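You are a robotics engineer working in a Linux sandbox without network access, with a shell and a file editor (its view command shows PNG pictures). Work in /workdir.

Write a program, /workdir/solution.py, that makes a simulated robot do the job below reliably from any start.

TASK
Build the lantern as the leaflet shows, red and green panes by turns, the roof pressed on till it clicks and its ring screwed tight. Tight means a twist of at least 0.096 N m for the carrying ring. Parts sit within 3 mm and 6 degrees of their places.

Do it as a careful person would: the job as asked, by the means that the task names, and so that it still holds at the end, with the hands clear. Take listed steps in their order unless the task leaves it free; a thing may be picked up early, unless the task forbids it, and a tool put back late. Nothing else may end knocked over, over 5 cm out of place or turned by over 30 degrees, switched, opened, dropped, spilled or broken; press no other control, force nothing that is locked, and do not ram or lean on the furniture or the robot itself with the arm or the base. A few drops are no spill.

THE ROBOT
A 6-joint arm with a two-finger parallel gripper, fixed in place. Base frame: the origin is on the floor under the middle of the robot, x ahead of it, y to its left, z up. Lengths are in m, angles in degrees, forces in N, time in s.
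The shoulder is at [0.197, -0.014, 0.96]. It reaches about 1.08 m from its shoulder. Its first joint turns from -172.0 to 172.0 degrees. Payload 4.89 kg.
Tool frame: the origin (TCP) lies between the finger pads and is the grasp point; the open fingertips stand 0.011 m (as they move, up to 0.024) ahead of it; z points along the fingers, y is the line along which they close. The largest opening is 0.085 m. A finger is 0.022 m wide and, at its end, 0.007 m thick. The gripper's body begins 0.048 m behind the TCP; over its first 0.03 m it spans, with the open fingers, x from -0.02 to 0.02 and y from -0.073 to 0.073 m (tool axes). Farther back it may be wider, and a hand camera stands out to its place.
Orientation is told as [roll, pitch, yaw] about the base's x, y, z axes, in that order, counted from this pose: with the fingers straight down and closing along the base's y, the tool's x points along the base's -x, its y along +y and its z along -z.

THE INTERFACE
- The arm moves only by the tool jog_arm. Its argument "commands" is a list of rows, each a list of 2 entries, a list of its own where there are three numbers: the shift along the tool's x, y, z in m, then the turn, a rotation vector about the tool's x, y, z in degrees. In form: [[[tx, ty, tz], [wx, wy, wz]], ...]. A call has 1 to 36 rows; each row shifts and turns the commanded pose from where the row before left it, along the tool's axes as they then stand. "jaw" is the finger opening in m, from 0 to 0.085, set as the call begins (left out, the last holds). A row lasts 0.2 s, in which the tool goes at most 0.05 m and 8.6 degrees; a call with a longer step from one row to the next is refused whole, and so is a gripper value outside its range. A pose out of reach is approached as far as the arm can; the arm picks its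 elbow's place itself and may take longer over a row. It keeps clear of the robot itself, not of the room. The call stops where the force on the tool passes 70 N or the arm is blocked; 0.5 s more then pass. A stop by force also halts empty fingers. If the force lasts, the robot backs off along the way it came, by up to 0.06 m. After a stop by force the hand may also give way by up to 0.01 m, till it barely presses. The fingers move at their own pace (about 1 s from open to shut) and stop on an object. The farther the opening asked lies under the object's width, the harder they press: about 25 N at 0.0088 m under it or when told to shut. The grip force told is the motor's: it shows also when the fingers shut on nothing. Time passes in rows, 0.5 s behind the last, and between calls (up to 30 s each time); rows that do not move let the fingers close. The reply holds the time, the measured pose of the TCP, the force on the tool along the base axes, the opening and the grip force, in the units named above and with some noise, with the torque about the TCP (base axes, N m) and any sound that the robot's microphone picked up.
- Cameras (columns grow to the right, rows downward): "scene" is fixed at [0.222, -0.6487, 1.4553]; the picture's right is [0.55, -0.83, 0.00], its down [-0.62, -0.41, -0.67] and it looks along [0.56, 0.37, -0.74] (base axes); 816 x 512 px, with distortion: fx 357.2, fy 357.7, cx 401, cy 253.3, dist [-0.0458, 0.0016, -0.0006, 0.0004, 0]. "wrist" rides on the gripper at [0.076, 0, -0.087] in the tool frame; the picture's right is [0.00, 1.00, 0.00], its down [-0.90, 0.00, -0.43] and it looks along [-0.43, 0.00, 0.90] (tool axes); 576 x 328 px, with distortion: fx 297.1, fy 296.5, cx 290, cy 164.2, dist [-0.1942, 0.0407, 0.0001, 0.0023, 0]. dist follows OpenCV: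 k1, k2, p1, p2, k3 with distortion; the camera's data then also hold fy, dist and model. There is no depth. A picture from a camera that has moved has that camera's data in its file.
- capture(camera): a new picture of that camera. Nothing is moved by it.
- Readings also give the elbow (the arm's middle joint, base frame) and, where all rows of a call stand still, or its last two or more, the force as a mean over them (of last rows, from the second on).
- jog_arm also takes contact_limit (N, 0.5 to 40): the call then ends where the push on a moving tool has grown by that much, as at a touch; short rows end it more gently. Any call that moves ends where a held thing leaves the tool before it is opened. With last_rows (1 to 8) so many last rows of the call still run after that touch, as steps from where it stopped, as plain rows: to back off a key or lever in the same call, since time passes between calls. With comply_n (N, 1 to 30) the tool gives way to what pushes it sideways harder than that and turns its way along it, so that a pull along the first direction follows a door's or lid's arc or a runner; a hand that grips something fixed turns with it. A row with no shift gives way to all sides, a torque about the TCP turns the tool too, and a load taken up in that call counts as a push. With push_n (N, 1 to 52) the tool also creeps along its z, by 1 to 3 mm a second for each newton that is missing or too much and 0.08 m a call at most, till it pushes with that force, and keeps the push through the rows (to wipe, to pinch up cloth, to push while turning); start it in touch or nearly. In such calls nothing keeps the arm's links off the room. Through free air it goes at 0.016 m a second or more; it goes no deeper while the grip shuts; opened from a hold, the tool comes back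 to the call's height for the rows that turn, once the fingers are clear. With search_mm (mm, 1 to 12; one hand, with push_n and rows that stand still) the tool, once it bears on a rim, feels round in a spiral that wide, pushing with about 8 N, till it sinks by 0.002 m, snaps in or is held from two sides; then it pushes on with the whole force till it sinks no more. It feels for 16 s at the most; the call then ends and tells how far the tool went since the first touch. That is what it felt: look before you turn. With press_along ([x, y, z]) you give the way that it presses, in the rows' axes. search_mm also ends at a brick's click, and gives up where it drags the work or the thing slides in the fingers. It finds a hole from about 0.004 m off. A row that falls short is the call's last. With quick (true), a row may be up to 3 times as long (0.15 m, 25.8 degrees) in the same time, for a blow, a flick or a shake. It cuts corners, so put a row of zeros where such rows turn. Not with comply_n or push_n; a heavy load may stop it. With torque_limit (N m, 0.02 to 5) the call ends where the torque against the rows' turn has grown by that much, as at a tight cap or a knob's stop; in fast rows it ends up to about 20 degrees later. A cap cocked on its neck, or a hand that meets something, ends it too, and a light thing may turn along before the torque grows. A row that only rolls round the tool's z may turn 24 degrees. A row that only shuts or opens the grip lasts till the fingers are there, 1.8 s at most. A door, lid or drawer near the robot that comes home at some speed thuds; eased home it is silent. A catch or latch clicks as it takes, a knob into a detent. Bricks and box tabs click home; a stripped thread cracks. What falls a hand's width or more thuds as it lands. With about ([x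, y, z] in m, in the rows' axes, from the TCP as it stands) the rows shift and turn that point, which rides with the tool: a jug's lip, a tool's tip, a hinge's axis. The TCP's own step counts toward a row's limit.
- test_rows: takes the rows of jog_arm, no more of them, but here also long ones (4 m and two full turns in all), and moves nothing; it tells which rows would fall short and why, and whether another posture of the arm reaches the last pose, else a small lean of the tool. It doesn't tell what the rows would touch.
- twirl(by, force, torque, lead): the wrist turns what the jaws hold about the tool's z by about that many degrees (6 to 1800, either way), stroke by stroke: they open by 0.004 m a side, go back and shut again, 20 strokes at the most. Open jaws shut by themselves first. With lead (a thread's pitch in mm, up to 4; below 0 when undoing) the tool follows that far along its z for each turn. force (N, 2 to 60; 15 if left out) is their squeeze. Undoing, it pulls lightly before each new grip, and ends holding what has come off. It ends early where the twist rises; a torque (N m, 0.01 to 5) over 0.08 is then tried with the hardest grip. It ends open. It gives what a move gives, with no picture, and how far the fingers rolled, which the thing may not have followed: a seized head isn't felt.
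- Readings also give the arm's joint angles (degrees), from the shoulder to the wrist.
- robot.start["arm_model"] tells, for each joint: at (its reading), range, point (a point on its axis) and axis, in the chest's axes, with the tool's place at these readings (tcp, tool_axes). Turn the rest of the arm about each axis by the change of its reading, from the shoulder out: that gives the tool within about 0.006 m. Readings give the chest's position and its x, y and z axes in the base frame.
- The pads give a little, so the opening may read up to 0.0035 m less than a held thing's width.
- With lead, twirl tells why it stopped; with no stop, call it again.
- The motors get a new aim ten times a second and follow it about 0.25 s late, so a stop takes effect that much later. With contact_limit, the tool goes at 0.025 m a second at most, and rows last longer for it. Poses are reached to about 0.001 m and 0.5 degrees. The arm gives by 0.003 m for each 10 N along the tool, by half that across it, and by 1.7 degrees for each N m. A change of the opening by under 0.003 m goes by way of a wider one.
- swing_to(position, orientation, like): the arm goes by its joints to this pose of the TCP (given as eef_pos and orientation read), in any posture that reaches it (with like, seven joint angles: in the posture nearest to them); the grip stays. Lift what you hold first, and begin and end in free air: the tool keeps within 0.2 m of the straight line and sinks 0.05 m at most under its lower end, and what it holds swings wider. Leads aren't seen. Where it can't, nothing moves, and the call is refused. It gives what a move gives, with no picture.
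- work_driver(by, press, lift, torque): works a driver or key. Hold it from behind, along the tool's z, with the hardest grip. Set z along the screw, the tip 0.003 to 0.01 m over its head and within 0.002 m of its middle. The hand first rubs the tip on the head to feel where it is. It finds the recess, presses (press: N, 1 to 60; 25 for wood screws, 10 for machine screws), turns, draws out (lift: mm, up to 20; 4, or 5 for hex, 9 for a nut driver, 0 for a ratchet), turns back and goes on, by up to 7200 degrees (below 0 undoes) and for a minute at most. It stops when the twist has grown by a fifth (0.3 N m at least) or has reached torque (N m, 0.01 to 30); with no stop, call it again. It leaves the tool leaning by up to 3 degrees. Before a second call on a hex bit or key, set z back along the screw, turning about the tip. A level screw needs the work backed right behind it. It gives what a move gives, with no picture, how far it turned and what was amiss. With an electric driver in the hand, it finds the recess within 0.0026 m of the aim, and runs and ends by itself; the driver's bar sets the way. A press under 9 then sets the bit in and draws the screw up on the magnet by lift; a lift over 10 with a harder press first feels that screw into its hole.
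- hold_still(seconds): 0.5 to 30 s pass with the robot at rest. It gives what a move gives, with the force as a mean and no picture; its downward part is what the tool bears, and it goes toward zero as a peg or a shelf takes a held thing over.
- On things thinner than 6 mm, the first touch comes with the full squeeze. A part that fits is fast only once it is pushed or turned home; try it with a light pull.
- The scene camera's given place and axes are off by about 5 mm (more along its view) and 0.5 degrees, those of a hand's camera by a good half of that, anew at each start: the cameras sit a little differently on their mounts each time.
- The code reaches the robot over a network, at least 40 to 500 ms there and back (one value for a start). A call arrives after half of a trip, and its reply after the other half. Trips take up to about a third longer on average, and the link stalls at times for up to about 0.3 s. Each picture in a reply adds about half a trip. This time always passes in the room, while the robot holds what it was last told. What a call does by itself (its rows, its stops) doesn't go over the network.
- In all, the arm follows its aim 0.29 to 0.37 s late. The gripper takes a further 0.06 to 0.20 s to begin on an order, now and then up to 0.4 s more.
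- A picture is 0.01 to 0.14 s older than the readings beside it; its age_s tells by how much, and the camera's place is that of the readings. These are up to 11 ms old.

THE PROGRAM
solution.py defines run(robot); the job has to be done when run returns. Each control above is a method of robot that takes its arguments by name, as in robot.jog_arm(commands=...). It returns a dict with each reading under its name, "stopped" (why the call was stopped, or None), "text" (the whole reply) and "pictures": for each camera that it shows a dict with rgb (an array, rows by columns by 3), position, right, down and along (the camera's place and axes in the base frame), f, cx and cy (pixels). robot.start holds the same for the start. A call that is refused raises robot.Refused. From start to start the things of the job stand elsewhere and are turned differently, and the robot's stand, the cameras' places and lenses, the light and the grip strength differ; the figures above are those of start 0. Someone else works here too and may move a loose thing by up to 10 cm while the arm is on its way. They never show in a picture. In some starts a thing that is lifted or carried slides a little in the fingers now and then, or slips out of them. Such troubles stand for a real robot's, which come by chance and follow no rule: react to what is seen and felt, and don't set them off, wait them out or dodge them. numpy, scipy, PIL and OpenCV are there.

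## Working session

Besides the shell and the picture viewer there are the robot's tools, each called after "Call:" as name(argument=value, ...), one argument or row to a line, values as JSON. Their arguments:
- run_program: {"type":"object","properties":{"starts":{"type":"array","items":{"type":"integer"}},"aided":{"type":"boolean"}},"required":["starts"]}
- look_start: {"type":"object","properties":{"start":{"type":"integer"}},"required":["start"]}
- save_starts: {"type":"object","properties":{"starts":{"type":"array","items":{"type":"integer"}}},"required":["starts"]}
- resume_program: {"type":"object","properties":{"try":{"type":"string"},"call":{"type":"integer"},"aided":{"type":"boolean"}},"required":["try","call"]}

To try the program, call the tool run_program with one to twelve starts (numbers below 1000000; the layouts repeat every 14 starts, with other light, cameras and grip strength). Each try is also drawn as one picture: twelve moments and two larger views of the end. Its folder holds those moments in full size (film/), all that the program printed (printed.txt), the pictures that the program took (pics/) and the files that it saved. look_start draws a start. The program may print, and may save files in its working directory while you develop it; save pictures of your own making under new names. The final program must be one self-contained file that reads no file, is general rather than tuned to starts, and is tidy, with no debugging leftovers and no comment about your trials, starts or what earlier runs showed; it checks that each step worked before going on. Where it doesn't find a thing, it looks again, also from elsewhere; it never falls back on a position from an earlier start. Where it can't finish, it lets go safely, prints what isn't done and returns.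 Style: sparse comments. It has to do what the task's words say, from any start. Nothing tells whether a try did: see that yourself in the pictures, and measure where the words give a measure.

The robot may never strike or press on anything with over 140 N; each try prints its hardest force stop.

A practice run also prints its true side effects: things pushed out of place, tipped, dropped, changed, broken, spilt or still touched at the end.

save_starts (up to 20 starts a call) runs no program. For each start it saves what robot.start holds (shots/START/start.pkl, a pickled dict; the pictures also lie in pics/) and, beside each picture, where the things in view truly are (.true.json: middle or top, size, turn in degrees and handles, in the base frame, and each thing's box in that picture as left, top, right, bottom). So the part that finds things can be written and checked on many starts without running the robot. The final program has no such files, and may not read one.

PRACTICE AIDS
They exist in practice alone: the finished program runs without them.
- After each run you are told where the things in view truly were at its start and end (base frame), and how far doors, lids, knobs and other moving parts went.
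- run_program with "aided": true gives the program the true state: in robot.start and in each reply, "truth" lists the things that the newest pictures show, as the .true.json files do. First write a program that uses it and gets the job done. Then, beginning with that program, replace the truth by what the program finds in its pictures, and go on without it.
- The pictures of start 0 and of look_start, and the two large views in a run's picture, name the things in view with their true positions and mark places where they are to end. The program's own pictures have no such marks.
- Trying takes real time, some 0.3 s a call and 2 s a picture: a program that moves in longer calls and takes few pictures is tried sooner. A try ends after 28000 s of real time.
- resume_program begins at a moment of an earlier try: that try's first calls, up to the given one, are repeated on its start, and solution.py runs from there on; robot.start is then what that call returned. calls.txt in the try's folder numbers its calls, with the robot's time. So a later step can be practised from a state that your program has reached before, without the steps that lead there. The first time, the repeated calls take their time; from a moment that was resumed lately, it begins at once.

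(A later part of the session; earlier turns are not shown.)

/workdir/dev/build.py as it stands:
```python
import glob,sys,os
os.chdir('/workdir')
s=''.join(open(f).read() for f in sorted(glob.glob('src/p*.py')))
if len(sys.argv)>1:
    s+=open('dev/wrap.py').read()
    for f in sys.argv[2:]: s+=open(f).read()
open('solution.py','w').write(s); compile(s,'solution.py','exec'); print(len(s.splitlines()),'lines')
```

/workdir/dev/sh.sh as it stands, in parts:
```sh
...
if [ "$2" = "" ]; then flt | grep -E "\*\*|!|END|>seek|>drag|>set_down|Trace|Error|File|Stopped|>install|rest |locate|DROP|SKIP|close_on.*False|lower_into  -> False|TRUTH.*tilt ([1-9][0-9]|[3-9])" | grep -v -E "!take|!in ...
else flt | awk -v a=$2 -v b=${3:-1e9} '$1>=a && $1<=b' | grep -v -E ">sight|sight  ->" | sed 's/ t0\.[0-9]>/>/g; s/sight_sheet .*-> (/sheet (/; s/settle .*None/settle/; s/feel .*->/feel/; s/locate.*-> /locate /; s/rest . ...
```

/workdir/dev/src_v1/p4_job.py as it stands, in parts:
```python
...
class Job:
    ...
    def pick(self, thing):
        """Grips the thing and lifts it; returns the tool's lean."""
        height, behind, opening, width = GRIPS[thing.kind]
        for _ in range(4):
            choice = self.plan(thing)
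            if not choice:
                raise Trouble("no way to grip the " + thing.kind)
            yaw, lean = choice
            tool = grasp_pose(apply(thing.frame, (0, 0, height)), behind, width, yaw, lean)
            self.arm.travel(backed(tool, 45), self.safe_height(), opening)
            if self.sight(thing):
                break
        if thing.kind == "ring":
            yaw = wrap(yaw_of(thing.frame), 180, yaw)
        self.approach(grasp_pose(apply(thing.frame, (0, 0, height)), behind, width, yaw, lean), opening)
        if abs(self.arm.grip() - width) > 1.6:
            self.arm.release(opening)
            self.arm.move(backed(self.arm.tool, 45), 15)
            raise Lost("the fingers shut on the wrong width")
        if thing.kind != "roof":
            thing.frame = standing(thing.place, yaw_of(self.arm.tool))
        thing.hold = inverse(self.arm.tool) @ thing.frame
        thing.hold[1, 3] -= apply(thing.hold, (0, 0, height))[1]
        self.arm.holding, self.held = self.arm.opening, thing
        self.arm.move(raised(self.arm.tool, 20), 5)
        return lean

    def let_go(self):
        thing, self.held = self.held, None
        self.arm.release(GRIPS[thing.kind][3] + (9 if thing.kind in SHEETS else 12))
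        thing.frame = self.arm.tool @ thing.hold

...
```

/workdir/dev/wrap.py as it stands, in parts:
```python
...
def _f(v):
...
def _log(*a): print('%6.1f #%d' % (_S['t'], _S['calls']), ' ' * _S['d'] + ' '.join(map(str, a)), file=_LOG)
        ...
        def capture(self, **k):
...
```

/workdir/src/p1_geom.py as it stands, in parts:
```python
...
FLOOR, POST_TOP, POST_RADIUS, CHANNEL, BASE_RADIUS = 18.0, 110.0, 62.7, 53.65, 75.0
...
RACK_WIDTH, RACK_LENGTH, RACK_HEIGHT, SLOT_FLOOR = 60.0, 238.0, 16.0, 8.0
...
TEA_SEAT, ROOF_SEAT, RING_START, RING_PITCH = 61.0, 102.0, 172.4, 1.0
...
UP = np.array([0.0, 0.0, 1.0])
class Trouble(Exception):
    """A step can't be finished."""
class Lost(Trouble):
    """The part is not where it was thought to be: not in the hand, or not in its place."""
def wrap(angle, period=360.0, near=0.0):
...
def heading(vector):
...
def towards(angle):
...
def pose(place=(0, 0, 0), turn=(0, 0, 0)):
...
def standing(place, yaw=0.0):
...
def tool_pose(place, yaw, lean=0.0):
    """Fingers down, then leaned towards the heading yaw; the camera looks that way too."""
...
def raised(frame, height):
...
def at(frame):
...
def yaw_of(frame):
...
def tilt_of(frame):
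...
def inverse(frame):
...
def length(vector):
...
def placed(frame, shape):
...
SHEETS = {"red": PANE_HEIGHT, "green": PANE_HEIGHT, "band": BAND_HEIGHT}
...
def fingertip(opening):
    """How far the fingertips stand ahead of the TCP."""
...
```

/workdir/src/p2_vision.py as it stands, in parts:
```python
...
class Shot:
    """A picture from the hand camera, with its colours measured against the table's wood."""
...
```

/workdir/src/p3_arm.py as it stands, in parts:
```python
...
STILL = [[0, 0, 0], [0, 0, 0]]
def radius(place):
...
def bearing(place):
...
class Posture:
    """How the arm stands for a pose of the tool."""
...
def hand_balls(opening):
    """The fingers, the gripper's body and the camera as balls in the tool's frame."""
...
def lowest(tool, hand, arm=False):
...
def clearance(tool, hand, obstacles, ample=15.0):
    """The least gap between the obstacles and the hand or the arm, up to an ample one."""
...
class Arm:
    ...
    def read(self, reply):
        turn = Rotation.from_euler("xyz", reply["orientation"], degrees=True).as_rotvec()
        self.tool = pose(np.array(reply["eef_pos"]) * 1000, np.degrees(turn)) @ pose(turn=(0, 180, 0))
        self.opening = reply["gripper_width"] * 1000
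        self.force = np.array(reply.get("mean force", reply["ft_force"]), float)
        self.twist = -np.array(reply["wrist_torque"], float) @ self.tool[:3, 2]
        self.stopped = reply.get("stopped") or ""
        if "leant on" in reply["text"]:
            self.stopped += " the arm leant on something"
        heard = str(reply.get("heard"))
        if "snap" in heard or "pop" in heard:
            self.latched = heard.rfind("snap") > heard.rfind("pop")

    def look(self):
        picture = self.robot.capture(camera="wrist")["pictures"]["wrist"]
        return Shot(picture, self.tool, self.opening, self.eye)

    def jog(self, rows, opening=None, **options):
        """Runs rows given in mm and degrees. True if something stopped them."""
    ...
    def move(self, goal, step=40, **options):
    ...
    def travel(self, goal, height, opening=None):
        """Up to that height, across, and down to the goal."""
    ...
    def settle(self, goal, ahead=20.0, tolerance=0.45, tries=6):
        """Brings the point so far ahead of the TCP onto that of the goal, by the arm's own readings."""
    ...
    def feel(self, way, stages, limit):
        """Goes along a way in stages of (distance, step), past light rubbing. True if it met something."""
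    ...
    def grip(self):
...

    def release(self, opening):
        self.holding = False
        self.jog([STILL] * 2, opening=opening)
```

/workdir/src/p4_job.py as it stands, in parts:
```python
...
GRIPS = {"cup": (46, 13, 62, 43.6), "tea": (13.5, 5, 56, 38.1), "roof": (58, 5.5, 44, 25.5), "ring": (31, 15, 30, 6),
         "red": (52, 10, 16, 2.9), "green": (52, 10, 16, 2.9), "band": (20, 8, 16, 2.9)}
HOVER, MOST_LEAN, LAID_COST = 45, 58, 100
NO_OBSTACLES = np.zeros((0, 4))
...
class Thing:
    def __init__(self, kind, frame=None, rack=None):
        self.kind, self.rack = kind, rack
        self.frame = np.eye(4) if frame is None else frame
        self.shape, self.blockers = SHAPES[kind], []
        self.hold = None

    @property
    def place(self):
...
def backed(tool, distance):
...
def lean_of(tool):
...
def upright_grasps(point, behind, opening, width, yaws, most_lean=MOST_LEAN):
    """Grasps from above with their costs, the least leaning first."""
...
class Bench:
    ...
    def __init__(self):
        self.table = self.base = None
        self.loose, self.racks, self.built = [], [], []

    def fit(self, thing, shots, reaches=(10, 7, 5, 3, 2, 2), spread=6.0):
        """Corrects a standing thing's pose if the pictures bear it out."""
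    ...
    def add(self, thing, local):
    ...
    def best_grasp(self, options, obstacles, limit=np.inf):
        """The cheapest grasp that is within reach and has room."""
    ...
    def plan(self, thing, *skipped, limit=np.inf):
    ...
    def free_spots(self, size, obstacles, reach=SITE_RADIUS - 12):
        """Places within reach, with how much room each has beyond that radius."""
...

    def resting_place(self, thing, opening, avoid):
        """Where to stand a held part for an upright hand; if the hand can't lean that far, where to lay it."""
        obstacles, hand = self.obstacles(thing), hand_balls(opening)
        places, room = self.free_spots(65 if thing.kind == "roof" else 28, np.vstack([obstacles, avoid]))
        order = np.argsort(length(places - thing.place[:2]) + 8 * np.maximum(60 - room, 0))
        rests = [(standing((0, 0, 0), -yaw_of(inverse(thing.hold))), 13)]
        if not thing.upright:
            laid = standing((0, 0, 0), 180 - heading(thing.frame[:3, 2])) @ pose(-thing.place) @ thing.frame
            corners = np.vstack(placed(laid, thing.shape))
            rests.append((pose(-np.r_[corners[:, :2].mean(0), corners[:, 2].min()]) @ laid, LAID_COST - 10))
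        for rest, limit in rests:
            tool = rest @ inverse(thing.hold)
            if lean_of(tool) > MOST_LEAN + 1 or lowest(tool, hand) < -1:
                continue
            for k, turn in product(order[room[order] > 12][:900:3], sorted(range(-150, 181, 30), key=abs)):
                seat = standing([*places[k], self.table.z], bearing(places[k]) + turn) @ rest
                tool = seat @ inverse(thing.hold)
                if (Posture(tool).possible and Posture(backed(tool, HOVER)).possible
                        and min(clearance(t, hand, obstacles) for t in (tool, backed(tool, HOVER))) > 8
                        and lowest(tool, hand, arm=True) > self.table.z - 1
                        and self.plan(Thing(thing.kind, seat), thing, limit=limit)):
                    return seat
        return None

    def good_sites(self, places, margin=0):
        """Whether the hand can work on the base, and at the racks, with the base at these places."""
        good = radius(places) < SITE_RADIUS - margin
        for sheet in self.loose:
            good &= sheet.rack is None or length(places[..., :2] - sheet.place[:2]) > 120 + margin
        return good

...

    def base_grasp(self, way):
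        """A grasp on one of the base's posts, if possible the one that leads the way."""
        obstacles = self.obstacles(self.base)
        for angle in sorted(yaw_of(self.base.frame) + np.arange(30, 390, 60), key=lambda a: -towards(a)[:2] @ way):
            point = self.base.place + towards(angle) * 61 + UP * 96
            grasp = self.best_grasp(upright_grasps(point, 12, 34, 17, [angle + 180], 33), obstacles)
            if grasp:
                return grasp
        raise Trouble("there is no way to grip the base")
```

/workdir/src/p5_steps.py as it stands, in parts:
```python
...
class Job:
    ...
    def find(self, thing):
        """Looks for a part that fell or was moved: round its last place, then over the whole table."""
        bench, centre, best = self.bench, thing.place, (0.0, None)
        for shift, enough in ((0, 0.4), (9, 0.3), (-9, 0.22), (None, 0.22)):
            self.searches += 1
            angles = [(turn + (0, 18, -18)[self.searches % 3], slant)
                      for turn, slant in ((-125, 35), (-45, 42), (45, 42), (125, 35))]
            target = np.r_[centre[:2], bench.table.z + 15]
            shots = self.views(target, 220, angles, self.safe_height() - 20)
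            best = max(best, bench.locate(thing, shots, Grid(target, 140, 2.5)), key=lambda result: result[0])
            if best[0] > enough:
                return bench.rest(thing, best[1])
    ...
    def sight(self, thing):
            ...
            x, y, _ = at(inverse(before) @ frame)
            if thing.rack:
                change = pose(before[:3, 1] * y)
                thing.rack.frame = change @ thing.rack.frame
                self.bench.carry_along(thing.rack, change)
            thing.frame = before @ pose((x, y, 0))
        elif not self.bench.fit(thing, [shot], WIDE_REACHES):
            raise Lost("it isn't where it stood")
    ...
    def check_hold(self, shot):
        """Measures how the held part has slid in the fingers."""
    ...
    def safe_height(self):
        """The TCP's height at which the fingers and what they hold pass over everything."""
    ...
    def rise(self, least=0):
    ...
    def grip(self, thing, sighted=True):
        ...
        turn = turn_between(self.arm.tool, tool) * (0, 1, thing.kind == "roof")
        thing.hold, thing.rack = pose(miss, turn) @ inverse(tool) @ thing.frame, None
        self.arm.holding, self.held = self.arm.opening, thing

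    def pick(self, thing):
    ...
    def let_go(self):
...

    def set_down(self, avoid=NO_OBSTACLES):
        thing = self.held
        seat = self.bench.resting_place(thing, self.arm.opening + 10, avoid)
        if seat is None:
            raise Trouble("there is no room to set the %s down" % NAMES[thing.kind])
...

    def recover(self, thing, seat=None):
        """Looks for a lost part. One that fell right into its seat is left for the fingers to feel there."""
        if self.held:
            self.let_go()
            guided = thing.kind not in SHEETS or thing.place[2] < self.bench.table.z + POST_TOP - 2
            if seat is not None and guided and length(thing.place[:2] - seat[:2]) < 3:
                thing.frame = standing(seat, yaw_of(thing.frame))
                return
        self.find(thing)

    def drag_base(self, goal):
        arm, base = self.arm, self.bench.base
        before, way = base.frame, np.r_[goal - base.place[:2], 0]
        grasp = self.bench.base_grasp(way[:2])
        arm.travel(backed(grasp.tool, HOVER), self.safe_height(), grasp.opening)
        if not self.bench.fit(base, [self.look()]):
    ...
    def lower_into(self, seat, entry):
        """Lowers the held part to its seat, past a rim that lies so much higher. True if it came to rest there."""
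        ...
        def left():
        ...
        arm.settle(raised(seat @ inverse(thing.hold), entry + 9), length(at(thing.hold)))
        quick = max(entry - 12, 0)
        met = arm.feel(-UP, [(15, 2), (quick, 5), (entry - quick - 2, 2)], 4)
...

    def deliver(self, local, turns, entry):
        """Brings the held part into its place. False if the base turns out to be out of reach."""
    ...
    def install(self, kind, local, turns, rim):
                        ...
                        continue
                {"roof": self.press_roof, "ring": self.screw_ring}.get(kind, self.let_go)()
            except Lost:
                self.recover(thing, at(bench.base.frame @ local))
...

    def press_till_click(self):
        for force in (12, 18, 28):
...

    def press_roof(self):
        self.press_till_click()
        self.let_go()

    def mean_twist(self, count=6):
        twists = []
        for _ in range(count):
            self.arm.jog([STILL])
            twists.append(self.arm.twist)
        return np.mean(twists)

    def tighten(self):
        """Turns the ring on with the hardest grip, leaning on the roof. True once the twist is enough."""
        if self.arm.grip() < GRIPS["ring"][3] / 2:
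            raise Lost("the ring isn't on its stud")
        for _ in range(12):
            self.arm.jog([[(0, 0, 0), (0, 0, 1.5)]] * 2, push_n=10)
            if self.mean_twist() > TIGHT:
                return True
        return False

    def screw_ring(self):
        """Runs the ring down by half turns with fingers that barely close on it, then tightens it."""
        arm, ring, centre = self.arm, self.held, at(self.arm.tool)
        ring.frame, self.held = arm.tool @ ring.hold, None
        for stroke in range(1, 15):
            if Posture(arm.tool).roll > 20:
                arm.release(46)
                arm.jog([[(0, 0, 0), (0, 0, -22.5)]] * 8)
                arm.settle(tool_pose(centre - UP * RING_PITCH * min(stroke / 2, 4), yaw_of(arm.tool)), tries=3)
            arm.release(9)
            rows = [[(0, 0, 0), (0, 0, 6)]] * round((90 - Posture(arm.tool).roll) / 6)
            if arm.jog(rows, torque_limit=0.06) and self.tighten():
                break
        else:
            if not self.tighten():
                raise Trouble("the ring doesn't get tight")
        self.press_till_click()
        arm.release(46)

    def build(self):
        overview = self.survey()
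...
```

```bash
cd /workdir && grep -n -A32 "def change_slot" dev/src_v1/*.py | cut -d- -f3- | cut -c1-140; for r in 017_start1 017_start2 017_start3 017_start5 017_start9 017_start12; do echo == $r; grep -E -A12 ">set_down" runs/$r/log.txt | grep -E "resting_place|feel|let_go" | sed 's/resting_place.*->/rest/; s/feel .*->/feel/; s/  */ /g' | cut -c1-110 | head -12; done; cat dev/t7.py | head -50
```

```text
dev/src_v1/p4_job.py:328:    def change_slot(self, sheet):
        """Puts the held sheet into an empty slot that an upright hand reaches."""
        for rack, slot, frame in sorted(self.free_slots, key=lambda entry: radius(at(entry[2]))):
            seat = standing(at(frame), wrap(yaw_of(frame), 180, yaw_of(sheet.frame)))
            if rack is sheet.rack and slot != sheet.slot:
                self.arm.travel(raised(seat @ inverse(sheet.hold), 30), self.safe_height())
                self.check_hold()
                self.lower_into(seat, RACK_HEIGHT - SLOT_FLOOR, 4)
                self.let_go()
                self.arm.move(backed(self.arm.tool, 40), 15)
                self.free_slots = [entry for entry in self.free_slots if entry[:2] != (rack, slot)]
                self.free_slots.append((rack, sheet.slot, sheet.frame))
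                sheet.frame, sheet.slot = seat, slot
                return
        raise Trouble("no empty slot within reach")

    def take(self, thing):
        """Ends with the thing held by an upright hand."""
        for _ in range(3):
            if self.pick(thing) == 0:
                return
            if thing.kind in SHEETS:
                self.change_slot(thing)
            else:
                self.set_down(thing)
        raise Trouble("the %s stays out of reach" % thing.kind)

    def check_hold(self, shot=None):
        """Measures how the held part has slid in the fingers."""
        thing, shot = self.held, shot or self.arm.look()
        frame = shot.tool @ thing.hold
        if thing.kind in SHEETS:
            found, plain = sight_sheet(shot, frame, SHEETS[thing.kind], COLOURS[thing.kind], along=6, down=14)
== 017_start1
 61.7 #32 rest <718.3 -147.7 739.5 y-12.6 t0.0> 
 72.7 #36 feel True <716.7 -148.9 793.7 y-12.6 t12.0> F[-0.2 0.2 -0.5]
 74.7 #37 let_go -> None F[-0.11 0.06 0.28]
 84.5 #43 feel False <719.2 -149.9 795.4 y-12.6 t0.2> F[-0.1 0.3 -0.1]
 124.9 #69 rest <718.3 -147.7 739.5 y-12.6 t0.0> 
 136.4 #73 feel True <712.9 -146.6 768.9 y-12.4 t21.1> F[1.5 0.3 0.9]
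 137.8 #74 let_go -> None F[-0.11 0.15 0.02]
 150.4 #82 feel False <719.2 -147.9 769.4 y-12.8 t0.1> F[ 0.4 -0.4 -0.4]
 283.1 #156 rest <718.3 -159.7 739.5 y-193.6 t0.0> 
 294.2 #160 feel True <716.4 -158.7 804.7 y-13.7 t6.1> F[-0.3 0.1 -0.6]
 295.8 #161 let_go -> None F[ 0.14 -0.2 -0.2 ]
 307.6 #169 feel False <717.8 -159.8 805.1 y-13.7 t0.2> F[-0.3 -0.4 -0.8]
== 017_start2
 38.6 #23 rest <729.8 -459.1 736.2 y-34.4 t0.0> 
 47.2 #26 feel True <730.0 -458.9 766.9 y-34.4 t0.1> F[0.4 0.6 0.4]
 48.6 #27 let_go -> None F[-0.01 0.13 -0.08]
 59.8 #33 feel False <935.0 -334.0 843.6 y26.0 t11.8> F[0. 0.8 0.4]
 153.5 #84 rest <645.8 -279.1 740.3 y-25.5 t0.0> 
 163.2 #87 feel True <645.5 -279.1 795.8 y-25.6 t2.8> F[ 1.4 -0.2 0.2]
 164.8 #88 let_go -> None F[ 0.01 -0.12 0.16]
 176.4 #96 feel False <645.2 -278.6 793.8 y-25.6 t0.3> F[-0.2 -1.3 0.3]
 336.2 #183 rest <717.8 -195.1 740.3 y-196.5 t0.0> 
 338.7 #185 let_go -> None F[-0.06 0.22 -0.02]
 459.5 #225 rest <717.8 -195.1 740.3 y-16.5 t0.0> 
 469.2 #228 feel True <715.4 -194.5 806.2 y-16.5 t9.9> F[ 0. -0.4 0.6]
== 017_start3
 96.4 #54 rest <765.9 -147.3 738.4 y-71.8 t0.0> 
 110.2 #58 feel True <768.2 -154.3 790.7 y-71.7 t45.1> F[ 0.9 -0.5 -0.3]
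 111.7 #59 let_go -> None F[-0.07 0.07 0.21]
 122.0 #64 feel False <831.1 -317.0 847.4 y-22.3 t0.2> F[-0.6 0. 0.2]
 201.1 #112 rest <753.9 -159.3 740.4 y-12.9 t0.0> 
 211.2 #116 feel True <754.6 -160.1 771.7 y-12.9 t6.2> F[-0.4 0.7 0.5]
 212.5 #117 let_go -> None F[ 0.19 -0.12 0.21]
 223.6 #125 feel False <756.8 -161.2 770.7 y-13.0 t0.2> F[-0.3 -0.1 1.3]
 293.2 #171 rest <753.9 -159.3 740.4 y-192.9 t0.0> 
 304.1 #175 feel True <752.5 -159.1 806.8 y-13.0 t5.8> F[ 0.3 -0.7 0.1]
 305.8 #176 let_go -> None F[ 0.08 -0.06 -0.08]
 317.1 #184 feel False <755.9 -159.2 807.2 y-13.0 t0.1> F[-0.1 0.4 -0.3]
== 017_start5
 50.0 #28 rest <765.9 -135.5 738.8 y-10.9 t0.0> 
 63.4 #35 feel True <764.3 -134.9 793.9 y-10.9 t0.2> F[0.7 0.2 0.7]
 65.1 #36 let_go -> None F[-0.15 0.11 -0.02]
 78.5 #44 feel False <815.1 -328.3 846.5 y1.0 t0.2> F[0.3 0.4 0. ]
 183.3 #101 rest <789.9 -159.5 740.4 y-12.3 t0.0> 
 193.3 #105 feel True <788.0 -157.3 771.3 y-12.4 t2.9> F[-0.8 0.3 0.3]
 195.0 #106 let_go -> None F[ 0. -0.18 -0.05]
 206.3 #113 feel False <788.4 -157.8 770.2 y-12.4 t0.3> F[ 0.4 -0.2 0.2]
 580.7 #276 rest <765.9 -135.5 740.4 y-190.9 t0.0> 
 594.9 #281 feel True <771.0 -136.0 807.5 y-10.7 t0.2> F[0.5 0.9 0.4]
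 596.6 #282 let_go -> None F[ 0.02 0.06 -0.05]
== 017_start9
 58.1 #34 rest <790.2 -363.2 740.2 y-26.4 t0.0> 
 67.9 #38 feel True <789.8 -362.7 795.6 y-26.3 t6.1> F[ 0.2 -0.2 -0.3]
 69.5 #39 let_go -> None F[ 0.08 -0.15 -0.04]
 78.4 #45 feel False <789.7 -362.2 796.0 y-26.4 t0.1> F[-0.4 0.4 0.4]
 177.3 #110 rest <778.2 -87.2 740.2 y-186.9 t0.0> 
 187.6 #114 feel True <775.4 -86.7 805.7 y-6.9 t9.1> F[ 0.5 0.4 -0.3]
 189.0 #115 let_go -> None F[ 0.16 0.05 -0.11]
 199.2 #122 feel False <777.1 -87.5 806.4 y-6.9 t0.2> F[-0.3 0. 0.3]
 236.9 #142 rest <778.2 -87.2 740.2 y-186.9 t0.0> 
 247.8 #146 feel True <773.2 -87.9 806.1 y-7.1 t18.0> F[ 0. -0.4 1.6]
 249.1 #147 let_go -> None F[-0.01 -0.09 0.13]
 257.3 #152 feel False <773.9 -84.5 806.7 y-6.7 t0.2> F[1.1 0.3 0.1]
== 017_start12
 171.2 #103 rest <814.3 -303.1 740.2 y-201.9 t0.0> 
 184.6 #109 feel True <814.0 -303.2 805.9 y-21.7 t5.7> F[-0.6 0.3 0.3]
 186.2 #110 let_go -> None F[ 0. 0.08 -0.03]
 197.9 #118 feel False <815.5 -301.8 805.4 y-22.2 t0.1> F[ 0.2 -0.4 -0.3]
 235.0 #138 rest <814.3 -303.1 740.2 y-201.9 t0.0> 
 247.2 #142 feel True <809.1 -300.4 805.7 y-22.2 t18.2> F[-0.2 0.2 1. ]
 248.6 #143 let_go -> None F[-0.22 0. 0.07]
 292.4 #162 rest <845.0 -298.7 741.7 y-81.9 t90.0> 
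 310.1 #167 feel True <795.6 -304.8 760.7 y-171.9 t0.1> F[0.1 0.3 0.6]
 311.5 #168 let_go -> None F[0.16 0.02 0.04]
 323.3 #174 feel False <788.4 -308.5 759.9 y-171.7 t44.8> F[-1. 0.4 0.6]
 330.3 #179 rest <802.3 -327.1 740.2 y66.2 t0.0> 
exec(open('/workdir/dev/off.py').read())
class FT:
    z=740.; grid=Grid((620,-370),620,3)
    def allows(s,p,m=6): p=np.asarray(p); return (p[...,0]-p[...,1])/2**.5>s.edge+m
    def leaflet_rim(s): return np.zeros((0,2))
def mk(st):
    j=Bench(); j.table=FT(); tr=[]
    for n,c,y in truth(st):
        k={'lantern base':'base','lantern roof':'roof','candle cup':'cup','tea light':'tea','pierced band':'band','carrying ring':'ring'}.get(n,n.split()[0])
        if k not in SHAPES: continue
        t=Thing(k,standing([c[0],c[1],748 if k in SHEETS else 740],y))
        if k=='base': j.base=t
        else: j.loose.append(t)
    for ks in (('red','green'),('band',)):
        ss=[t for t in j.loose if t.kind in ks]; r=Thing('rack',standing(np.mean([t.place for t in ss],0)-8*UP,-45)); j.racks.append(r)
        for t in ss: t.rack=r
    j.table.edge=min((t.place[0]-t.place[1])/2**.5 for t in j.loose+[j.base])-60
    return j
def shift(j,t,avoid=NO_OBSTACLES):
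    g=j.plan(t)
    if g is None: return f' {t.kind}:NONE'
    t.hold=inverse(g.tool)@t.frame; s=j.resting_place(t,g.width+10,avoid)
    if s is None: return f' {t.kind}:NOREST'
    o=f' {t.kind}:l{lean_of(g.tool):.0f},{length(at(s)-t.place):.0f}'; t.frame=s; t.rack=None; return o
def sim(j):
    out=''
    for a in range(10):
        lanes=j.lanes()
        if j.good_sites(j.base.place) and not len(lanes): break
        small=[t for t in j.loose if t.kind in('cup','tea','ring') and j.plan(t)]; p=j.choose_site(lanes,*small)
        first=[t for t in small if j.must_go_first(t,p)]
        if first: out+=shift(j,min(first,key=lambda t:radius(t.place)),np.vstack([lanes,np.c_[p,np.tile((85,0),(16,1))]])); continue
        g=j.base_grasp(p[-1]-p[0]); out+=f' {"park" if len(lanes) else "drag"} {length(p[-1]-p[0]):.0f} l{lean_of(g.tool):.0f}'
        j.base.frame=standing([*p[-1],740],yaw_of(j.base.frame))
    else: out+=' LOOP'
    out+=' |'
    for k,*_ in STEPS:
        ts=[t for t in j.loose if t.kind==k]
        if not ts: continue
        t=min(ts,key=lambda t:radius(t.place)); g=j.plan(t)
        if g is None or lean_of(g.tool)>1: out+=shift(j,t)
        j.loose.remove(t)
    return out
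if __name__=='__main__':
  for st in range(14):
    j=mk(st); t0=time.time()
    try: print(st,sim(j),round(time.time()-t0,1))
    except Trouble as e: print(st,e)
```

```bash
cd /workdir && python3 - <<'E'
import re
p='src/p4_job.py'; s=open(p).read()
s=s.replace("""        self.loose, self.racks, self.built = [], [], []

    def fit""","""        self.loose, self.racks, self.built, self.slots = [], [], [], []

    def fit""")
old=s[s.index("    def resting_place"):s.index("    def good_sites")]
new='''    def can_rest(self, thing, seat, obstacles, room, limit=UPRIGHT_COST):
        """Whether the hand can put the held part there, and take it again by a grasp that costs less than that."""
        tool, hand = seat @ inverse(thing.hold), hand_balls(thing.width + 10)
        return (Posture(tool).possible and Posture(backed(tool, HOVER)).possible
                and min(clearance(t, hand, obstacles) for t in (tool, backed(tool, HOVER))) > room
                and lowest(tool, hand, arm=True) > self.table.z - 1
                and self.plan(Thing(thing.kind, seat), thing, limit=limit))

    def empty_slot(self, sheet):
        """A slot for the held sheet from which an upright hand can take it."""
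        obstacles = self.obstacles(sheet)
        for slot in sorted(self.slots, key=lambda s: radius(s.place)):
            seat = standing(slot.place, wrap(yaw_of(slot.frame), 180, yaw_of(sheet.frame)))
            empty = all(length(other.place - slot.place) > 20 for other in self.loose if other is not sheet)
            if empty and self.can_rest(sheet, seat, obstacles, 4):
                return Thing(sheet.kind, seat, slot.rack)
        return None

    def resting_place(self, thing, avoid):
        """Where to stand a held part for an upright hand; if the hand can't lean that far, where to lay it."""
        obstacles = self.obstacles(thing)
        places, room = self.free_spots(65 if thing.kind == "roof" else 28, np.vstack([obstacles, avoid]))
        order = np.argsort(length(places - thing.place[:2]) + 8 * np.maximum(60 - room, 0))
        rests = [(standing((0, 0, 0), -yaw_of(inverse(thing.hold))), UPRIGHT_COST)]
        if not thing.upright:
            laid = standing((0, 0, 0), 180 - heading(thing.frame[:3, 2])) @ pose(-thing.place) @ thing.frame
            corners = np.vstack(placed(laid, thing.shape))
            rests.append((pose(-np.r_[corners[:, :2].mean(0), corners[:, 2].min()]) @ laid, LAID_COST - 10))
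        for rest, limit in rests:
            tool = rest @ inverse(thing.hold)
            if lean_of(tool) > MOST_LEAN + 1 or lowest(tool, hand_balls(thing.width + 10)) < -1:
                continue
            for k, turn in product(order[room[order] > 12][:900:3], sorted(range(-150, 181, 30), key=abs)):
                seat = standing([*places[k], self.table.z], bearing(places[k]) + turn) @ rest
                if self.can_rest(thing, seat, obstacles, 8, limit):
                    return seat
        return None

'''
s=s.replace(old,new)
s=s.replace("HOVER, MOST_LEAN, LAID_COST = 45, 58, 100","HOVER, MOST_LEAN, UPRIGHT_COST, LAID_COST = 45, 58, 13, 100")
s=s.replace("        self.hold = None\n","        self.hold = self.width = None\n")
old=s[s.index("    def base_grasp"):]
new='''    def base_grasp(self, way):
        """A grasp on one of the base's posts that stays within reach, if possible the one that leads the way."""
        obstacles = self.obstacles(self.base)
        for angle in sorted(yaw_of(self.base.frame) + np.arange(30, 390, 60), key=lambda a: -towards(a) @ way):
            point = self.base.place + towards(angle) * 61 + UP * 96
            options = ((cost, grasp) for cost, grasp in upright_grasps(point, 12, 34, 17, [angle + 180], 36)
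                       if all(Posture(pose(way) @ backed(grasp.tool, d)).possible for d in (0, HOVER)))
            grasp = self.best_grasp(options, obstacles)
            if grasp:
                return grasp
        raise Trouble("there is no way to grip the base")
'''
s=s.replace(old,new)
open(p,'w').write(s)

p='src/p3_arm.py'; s=open(p).read()
s=s.replace('''        self.opening = reply["gripper_width"] * 1000
''','''        self.opening, self.squeeze = reply["gripper_width"] * 1000, reply["grasp_force"]
''')
s=s.replace('''            self.stopped += " the arm leant on something"
        heard''','''            self.stopped += " the arm leant on something"
        self.listen(reply)

    def listen(self, reply):
        """The roof's catch snaps as it takes and pops as it lets go."""
        heard''')
s=s.replace('''        picture = self.robot.capture(camera="wrist")["pictures"]["wrist"]
        return Shot(picture, self.tool, self.opening, self.eye)''','''        reply = self.robot.capture(camera="wrist")
        self.listen(reply)
        return Shot(reply["pictures"]["wrist"], self.tool, self.opening, self.eye)''')
s=s.replace('''    def release(self, opening):''','''    def ease_grip(self, squeeze):
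        """From the full grip on a thin part down to that squeeze."""
        self.jog([STILL] * 3, opening=self.opening * (1 - squeeze / max(self.squeeze, 2 * squeeze)))

    def release(self, opening):''')
open(p,'w').write(s)

p='src/p5_steps.py'; s=open(p).read()
s=s.replace('''        thing.hold, thing.rack = pose(miss, turn) @ inverse(tool) @ thing.frame, None
        self.arm.holding, self.held = self.arm.opening, thing
''','''        if thing.rack:
            self.bench.slots.append(copy(thing))
        thing.hold, thing.rack = pose(miss, turn) @ inverse(tool) @ thing.frame, None
        self.arm.holding = thing.width = self.arm.opening
        self.held = thing
''')
s=s.replace('''    def set_down(self, avoid=NO_OBSTACLES):
        thing = self.held
        seat = self.bench.resting_place(thing, self.arm.opening + 10, avoid)
''','''    def put_into_slot(self):
        """Puts the held sheet into an empty slot, where it can't topple. False if there is none that takes it."""
        sheet = self.held
        slot = self.bench.empty_slot(sheet)
        if not slot:
            return False
        self.arm.travel(raised(slot.frame @ inverse(sheet.hold), 30), self.safe_height())
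        self.check_hold(self.arm.look())
        if not self.lower_into(slot.frame, RACK_HEIGHT - SLOT_FLOOR):
            return False
        self.let_go()
        sheet.frame, sheet.rack = slot.frame, slot.rack
        self.arm.move(backed(self.arm.tool, HOVER), 10)
        return True

    def set_down(self, avoid=NO_OBSTACLES):
        thing = self.held
        if thing.kind in SHEETS and thing.upright and self.put_into_slot():
            return
        seat = self.bench.resting_place(thing, avoid)
''')
s=s.replace("grasp = self.bench.base_grasp(way[:2])","grasp = self.bench.base_grasp(way)")
old=s[s.index("        quick = max(entry - 12, 0)"):s.index("    def deliver")]
new='''        if thing.kind == "ring":
            # The thread jerks the ring down as it takes; in a hard grip that would unlatch the roof.
            arm.ease_grip(4.5)
        quick = max(entry - 12, 0)
        met = arm.feel(-UP, [(15, 2), (quick, 5), (entry - quick + 1, 2)], 2 if thing.kind == "ring" else 4)
        if thing.kind in SHEETS:
            if left() > entry - 2.5:
                self.check_hold(arm.look())
            if abs(left() - entry) < 2.5:
                arm.jog([STILL] * 3, push_n=6, search_mm=4, press_along=list(-UP @ arm.tool[:3, :3]))
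            if 1.5 < left() < entry - 1:
                met = arm.feel(-UP, [(left() + 7, 3)], 7)
        if met and left() < (11 if thing.kind == "ring" else min(entry / 2, 9)):
            return True
        arm.move(raised(arm.tool, entry + 9 - left()), 5)
        arm.grip()
        return False

'''
s=s.replace(old,new)
old=s[s.index("    def press_till_click"):s.index("    def mean_twist")]
new='''    def press_roof(self):
        """Presses the held roof on till it clicks, in the end with a wiggle."""
        wiggle = [[(0, 0, 0), (0, 0, turn)] for turn in (2, 2, -2, -2, -2, -2, 2, 2)]
        for force, rows in ((12, [STILL] * 6), (18, [STILL] * 6), (18, wiggle), (28, wiggle)):
            if not self.arm.latched:
                self.arm.jog(rows, push_n=force)
        if not self.arm.latched:
            raise Trouble("the roof doesn't click")

    def latch_roof_again(self):
        """Reaches past the ring for the roof's neck and presses it on."""
        arm, before = self.arm, self.arm.tool
        height, behind, _, width = GRIPS["roof"]
        arm.release(46)
        arm.settle(raised(before, self.bench.base.place[2] + ROOF_SEAT + height - behind + fingertip(width)
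                          - at(before)[2]), tries=3)
        arm.grip()
        self.press_roof()
        arm.release(46)
        arm.settle(before, tries=3)

'''
s=s.replace(old,new)
s=s.replace('''                {"roof": self.press_roof, "ring": self.screw_ring}.get(kind, self.let_go)()
''','''                if kind == "roof":
                    self.press_roof()
                self.screw_ring() if kind == "ring" else self.let_go()
''')
old=s[s.index("    def screw_ring"):s.index("    def build")]
new='''    def screw_ring(self):
        """Runs the ring down by half turns with fingers that barely close on it, then tightens it."""
        arm, ring, centre = self.arm, self.held, at(self.arm.tool)
        ring.frame, self.held = arm.tool @ ring.hold, None
        for stroke in range(1, 17):
            if not arm.latched:
                self.latch_roof_again()
            if Posture(arm.tool).roll > 20:
                arm.release(46)
                arm.jog([[(0, 0, 0), (0, 0, -22.5)]] * 8)
                arm.settle(tool_pose(centre - UP * RING_PITCH * min(stroke / 2, 4), yaw_of(arm.tool)), tries=3)
            arm.release(9)
            rows = [[(0, 0, 0), (0, 0, 6)]] * round((90 - Posture(arm.tool).roll) / 6)
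            if (arm.jog(rows, torque_limit=0.06) or stroke > 13) and self.tighten() and arm.latched:
                return arm.release(46)
        raise Trouble("the ring doesn't get tight")

'''
s=s.replace(old,new)
open(p,'w').write(s)

p='dev/t7.py'; s=open(p).read()
s=s.replace("t.hold=inverse(g.tool)@t.frame; s=j.resting_place(t,g.width+10,avoid)","""t.hold=inverse(g.tool)@t.frame; t.width=g.width
    if t.rack: j.slots.append(copy(t))
    sl=t.kind in SHEETS and j.empty_slot(t)
    if sl: t.frame=sl.frame; return f' {t.kind}:l{lean_of(g.tool):.0f},slot'
    s=j.resting_place(t,avoid)""")
s=s.replace("j.base_grasp(p[-1]-p[0])","j.base_grasp(np.r_[p[-1]-p[0],0])")
s=s.replace("        j.loose.remove(t)\n","        if t.rack: j.slots.append(copy(t))\n        j.loose.remove(t)\n")
open(p,'w').write(s)
E
cat dev/off.py | head -30; python3 dev/build.py && python3 dev/t7.py
```

```text
import glob,pickle,os,sys,json,time
os.chdir('/workdir')
for f in sorted(glob.glob('src/p*.py')): exec(compile(open(f).read(),f,'exec'))
np.set_printoptions(precision=2,suppress=True,linewidth=200)
def loadrun(run,ids=None,eye=None,tag=None):
    fs=sorted(glob.glob(f'runs/{run}/snap_*.pkl'))
    if ids is not None: fs=[f for f in fs if int(os.path.basename(f)[5:8]) in ids]
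    if tag: fs=[f for f in fs if tag in os.path.basename(f)]
    new=eye is None; eye=eye or Eye(); out=[]
    for f in fs:
        d=pickle.load(open(f,'rb')); T=np.eye(4); T[:3,:3]=d['R']; T[:3,3]=d['p']*1000
        s=Shot(d,T,d['rep']['gripper_width']*1000,eye); s.tag=os.path.basename(f)[5:-4]; s.d=d; out.append(s)
    if new: eye.wood=wood_colour(out[:8])
    return out
def truth(s):
    T=json.load(open(f'shots/{s%14}/pics/000_scene.true.json'))['things']
    return [(t['name'],np.array(t['centre'])*1000,t['yaw']) for t in T]
def tile(ims,out,cols=3):
    h=max(i.shape[0] for i in ims); w=max(i.shape[1] for i in ims)
    ims=[cv2.copyMakeBorder(i,0,h-i.shape[0],0,w-i.shape[1],0) for i in ims]
    while len(ims)%cols: ims.append(ims[0]*0)
    cv2.imwrite(out,np.vstack([np.hstack(ims[i:i+cols]) for i in range(0,len(ims),cols)]))
def bgr(s): return s.rgb[:,:,::-1].astype(np.uint8).copy()
def masks(s):
    im=np.zeros(s.rgb.shape,np.float32)
    for k,c in dict(wood=(30,50,80),pale=(255,120,0),brass=(0,220,255),red=(0,0,255),green=(0,200,0),white=(255,255,255)).items():
        m=s[k][...,None]; im=im*(1-m)+m*np.array(c)
    im=im.astype(np.uint8)
    cs=cv2.findContours((s.seen<.5).astype(np.uint8),cv2.RETR_LIST,cv2.CHAIN_APPROX_NONE)[0]; cv2.drawContours(im,cs,-1,(255,0,255),1)
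    return im
1625 lines
0  | 0.2
1  | cup:l12,384 tea:l21,412 red:l6,slot 0.9
2  tea:l0,130 drag 177 l12 | cup:l3,366 red:l6,slot 0.5
3  park 77 l33 cup:l48,496 drag 129 l0 | tea:l6,175 red:l6,slot red:l15,slot 3.6
4  drag 33 l0 | 0.3
5  drag 64 l0 | tea:l3,210 red:l6,slot red:l18,slot 0.4
6  | cup:l12,301 tea:l3,360 0.3
7  | tea:l21,322 red:l6,slot 0.6
8  | 0.1
9  | cup:l6,127 red:l6,slot red:l18,slot 0.3
10  drag 30 l0 | 0.4
11  | tea:l15,408 0.3
12  | red:l6,slot red:l18,slot 0.2
13  | tea:l9,285 0.3
```

```bash
cd /workdir && cat dev/t10.py; cat dev/sn.py; N=40 dev/sh.sh 017_start2 690 800 | grep -v -E "refine|snap [0-9]" ; ls runs/017_start*/loc_*
```

```text
exec(open('/workdir/dev/dr.py').read())
DEBUG=1
ims=[]; tables={}; prev={}
for d in drops():
    k=d['kind']; sh=d['shots']; t=d['truth']
    if len(sys.argv)>1 and k not in sys.argv[1:]: continue
    if d['run'] not in tables:
        ov=loadrun(d['run'],range(8)); ov[0].eye.mount=sh[0].eye.mount; tb=Table(ov); tb.z=d['z']; tb.chart(ov); tables[d['run']]=tb; prev[d['run']]=[]
    tb=tables[d['run']]
    t0=time.time(); known=[Thing(a,F) for a,F in d['known']]
    tr=[np.array(x['centre'])*1000 for x in json.load(open(f"shots/{int(d['run'][9:])%14}/pics/000_scene.true.json"))['things']]
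    for o in known:
        if o.kind in SHEETS: o.frame[:2,3]=min(tr,key=lambda c:length(c[:2]-o.place[:2]))[:2]+.7
    known+=prev[d['run']]
    kn=[(o.kind,o.frame) for o in known]
    print(d['run'][9:],d['n'],k,end=' ')
    sc,F=locate(k,sh,tb,Grid(d['centre'],140,2.5),kn)
    if F is None: print('NONE'); continue
    prev[d['run']].append(Thing(k,F))
    H={'cup':50.2,'ring':48.5,'tea':17,'roof':73.5,**SHEETS}[k]; c=apply(F,(0,0,H/2)); tilt=np.degrees(np.arccos(min(abs(F[2,2]),1)))
    print('=> %.2f'%sc,'tilt %.0f'%tilt,*((t['tilt'],(c-np.array(t['centre'])*1000).round(1)) if t else (c.round(),)),'%.0fs'%(time.time()-t0))
    for i in (1,3):
        s=sh[i]; im=cv2.getRectSubPix(draw(s,[(k,F)],1),(110,110),tuple(map(float,np.clip(s.pixel(c),0,(575,327))))); cv2.putText(im,f"{d['run'][9:]}:{d['n']}",(2,10),0,.38,(0,255,255),1); ims.append(im)
tile(ims,'v/a.png',12)
# sn.py out cols scale RUN:id[,id..] ...   montage of snaps
import sys,pickle,cv2,numpy as np
out,cols,sc=sys.argv[1],int(sys.argv[2]),float(sys.argv[3]); ims=[]
for a in sys.argv[4:]:
    r,ids=a.split(':')
    for i in ids.split(','):
        d=pickle.load(open(f'/workdir/runs/{r}/snap_{int(i):03d}_x.pkl','rb')); im=cv2.resize(d['rgb'][:,:,::-1].copy(),None,fx=sc,fy=sc,interpolation=cv2.INTER_CUBIC if sc>1 else cv2.INTER_AREA)
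        cv2.putText(im,f'{r[:3]}s{r[9:]}:{i}',(3,14),0,.45,(0,255,255),1); ims.append(im)
while len(ims)%cols: ims.append(ims[0]*0)
cv2.imwrite('/workdir/v/'+out,np.vstack([np.hstack(ims[i:i+cols]) for i in range(0,len(ims),cols)]))
 692.1 #351 settle miss[0.01 0.84 0.36]
 694.5 #352 feel False <572.4 -446.3 784.5 y-45.2> F[-0.1 -0.5 0.6]
 696.9 #354 settle miss[-0.29 -0.36 0.46]
 698.7 #355 grip -> 2.80 
 698.7 #355 close_on (<572.9 -445.6 784.2 y-45.1>,16,2.90) -> True 
 700.3 #356 >recover band@<572.9 -445.6 748.3 y-225.1>,[ 762.32 -292.32 820.31]
 701.9 #357 let_go -> None F[-0.25 0. -0.36]
 701.9 #357 >find band@<573.0 -445.4 769.1 y-225.2>
 722.6 #365 locate (0.07,<648.1 -599.8 752.9 y-196.0>) 
 752.2 #381 locate (0.02,<664.8 -605.2 740.1 y-80.6 t90.0>) 
 790.8 #389 locate (0.69,<573.0 -445.1 748.2 y-45.2>) 
 790.8 #389 rest band@<573.0 -445.1 748.3 y-45.2> mid[ 572.99 -445.09 762.31]
 790.8 #389 >grip band@<573.0 -445.1 748.3 y-45.2>
 798.1 #391 sheet (<573.1 -445.6 748.3 y-45.2>,0.88) d[ 0.4 -0.25 0. ]
runs/017_start12/loc_031.pkl
runs/017_start2/loc_032.pkl
runs/017_start2/loc_047.pkl
runs/017_start2/loc_055.pkl
runs/017_start2/loc_059.pkl
runs/017_start2/loc_080.pkl
runs/017_start2/loc_088.pkl
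runs/017_start2/loc_092.pkl
runs/017_start9/loc_031.pkl
```

```bash
cd /workdir && python3 dev/sn.py a.png 4 0.75 017_start2:76,77,78,79,88,89,90,91
```

```text
(no output)
```

View /workdir/v/a.png

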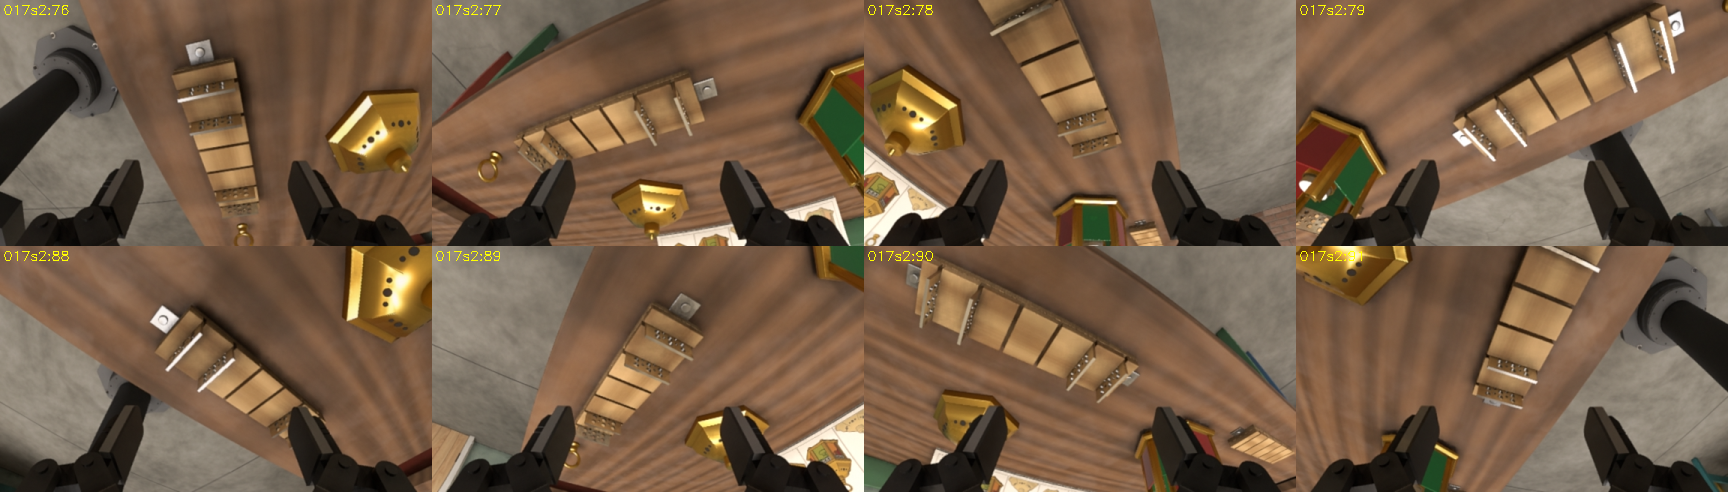

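```bash
cd /workdir && python3 - <<'E'
p='src/p5_steps.py'; s=open(p).read()
old=s[s.index("    def recover"):s.index("    def drag_base")]
new='''    def recover(self, thing, seat=None):
        """Looks for a lost part. One that fell right over its seat, or over where it stood, is first tried there."""
        if self.held:
            before = thing.frame
            self.let_go()
            guided = thing.kind not in SHEETS or thing.place[2] < self.bench.table.z + POST_TOP - 2
            if seat is not None and guided and length(thing.place[:2] - seat[:2]) < 3:
                thing.frame = standing(seat, yaw_of(thing.frame))
                return
            if tilt_of(before) < 1.5 and length(thing.place[:2] - at(before)[:2]) < 6:
                thing.frame = before
                return
        self.find(thing)

'''
s=s.replace(old,new)
s=s.replace('''        for shift, enough in ((0, 0.4), (9, 0.3), (-9, 0.22), (None, 0.22)):
            self.searches += 1
            angles = [(turn + (0, 18, -18)[self.searches % 3], slant)
                      for turn, slant in ((-125, 35), (-45, 42), (45, 42), (125, 35))]
''','''        for shift, slant, enough in ((0, 38, 0.35), (9, 20, 0.3), (-9, 42, 0.22), (None, 28, 0.22)):
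            self.searches += 1
            angles = [(turn + (0, 18, -18)[self.searches % 3], slant) for turn in (-125, -45, 45, 125)]
''')
open(p,'w').write(s)
E
cat > dev/x_drop.py <<'E'

# deliberate drops, to exercise the recovery
_D = {'done': set(), 'plan': {}, 'rnd': None, 'n': 0}
PHASES = ['low', 'near', 'near', 'carry', 'carry', 'carry', 'hover', 'inside']
CHANCE = {'cup': .4, 'tea': .4, 'red': .2, 'green': .2, 'band': .2, 'roof': .3, 'ring': .5}
def _drop(job, phase):
    arm = job.arm; arm.holding = False
    _log('DROP', job.held.kind, phase, _f(arm.tool @ job.held.hold))
    arm.jog([STILL] * 3, opening=arm.opening + 10)
    raise Lost('test drop')
_deliver, _lower = Job.deliver, Job.lower_into
def _deliver2(self, local, turns, entry):
    thing, arm = self.held, self.arm
    if _D['rnd'] is None: _D['rnd'] = np.random.default_rng(int(abs(at(self.bench.base.frame)).sum() * 1000) + SEED)
    rnd = _D['rnd']
    if id(thing) not in _D['done']:
        _D['done'].add(id(thing))
        if rnd.random() < CHANCE[thing.kind]:
            phase = rnd.choice(PHASES); way = (self.bench.base.place - at(arm.tool)) * (1, 1, 0)
            if phase == 'low':
                arm.move(raised(arm.tool, rnd.uniform(0, 90)), 25); _drop(self, phase)
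            if phase in ('near', 'carry'):
                self.rise()
                d = rnd.uniform(8, 40) if phase == 'near' else rnd.uniform(40, max(length(way) - 20, 50))
                arm.move(pose(way / length(way) * d) @ arm.tool @ pose(turn=(0, 0, rnd.uniform(-25, 25)))); _drop(self, phase)
            _D['plan'][id(thing)] = phase
    return _deliver(self, local, turns, entry)
def _lower2(self, seat, entry):
    phase = _D['plan'].pop(id(self.held), None)
    if phase == 'hover': _drop(self, phase)
    if phase == 'inside':
        self.arm.settle(raised(seat @ inverse(self.held.hold), entry + 9), length(at(self.held.hold)))
        self.arm.feel(-UP, [(9 + entry * _D['rnd'].uniform(0, .7), 3)], 4); _drop(self, phase)
    return _lower(self, seat, entry)
Job.deliver, Job.lower_into = _deliver2, _lower2
SEED = 1
E
python3 dev/build.py dev
```

```text
1711 lines
```

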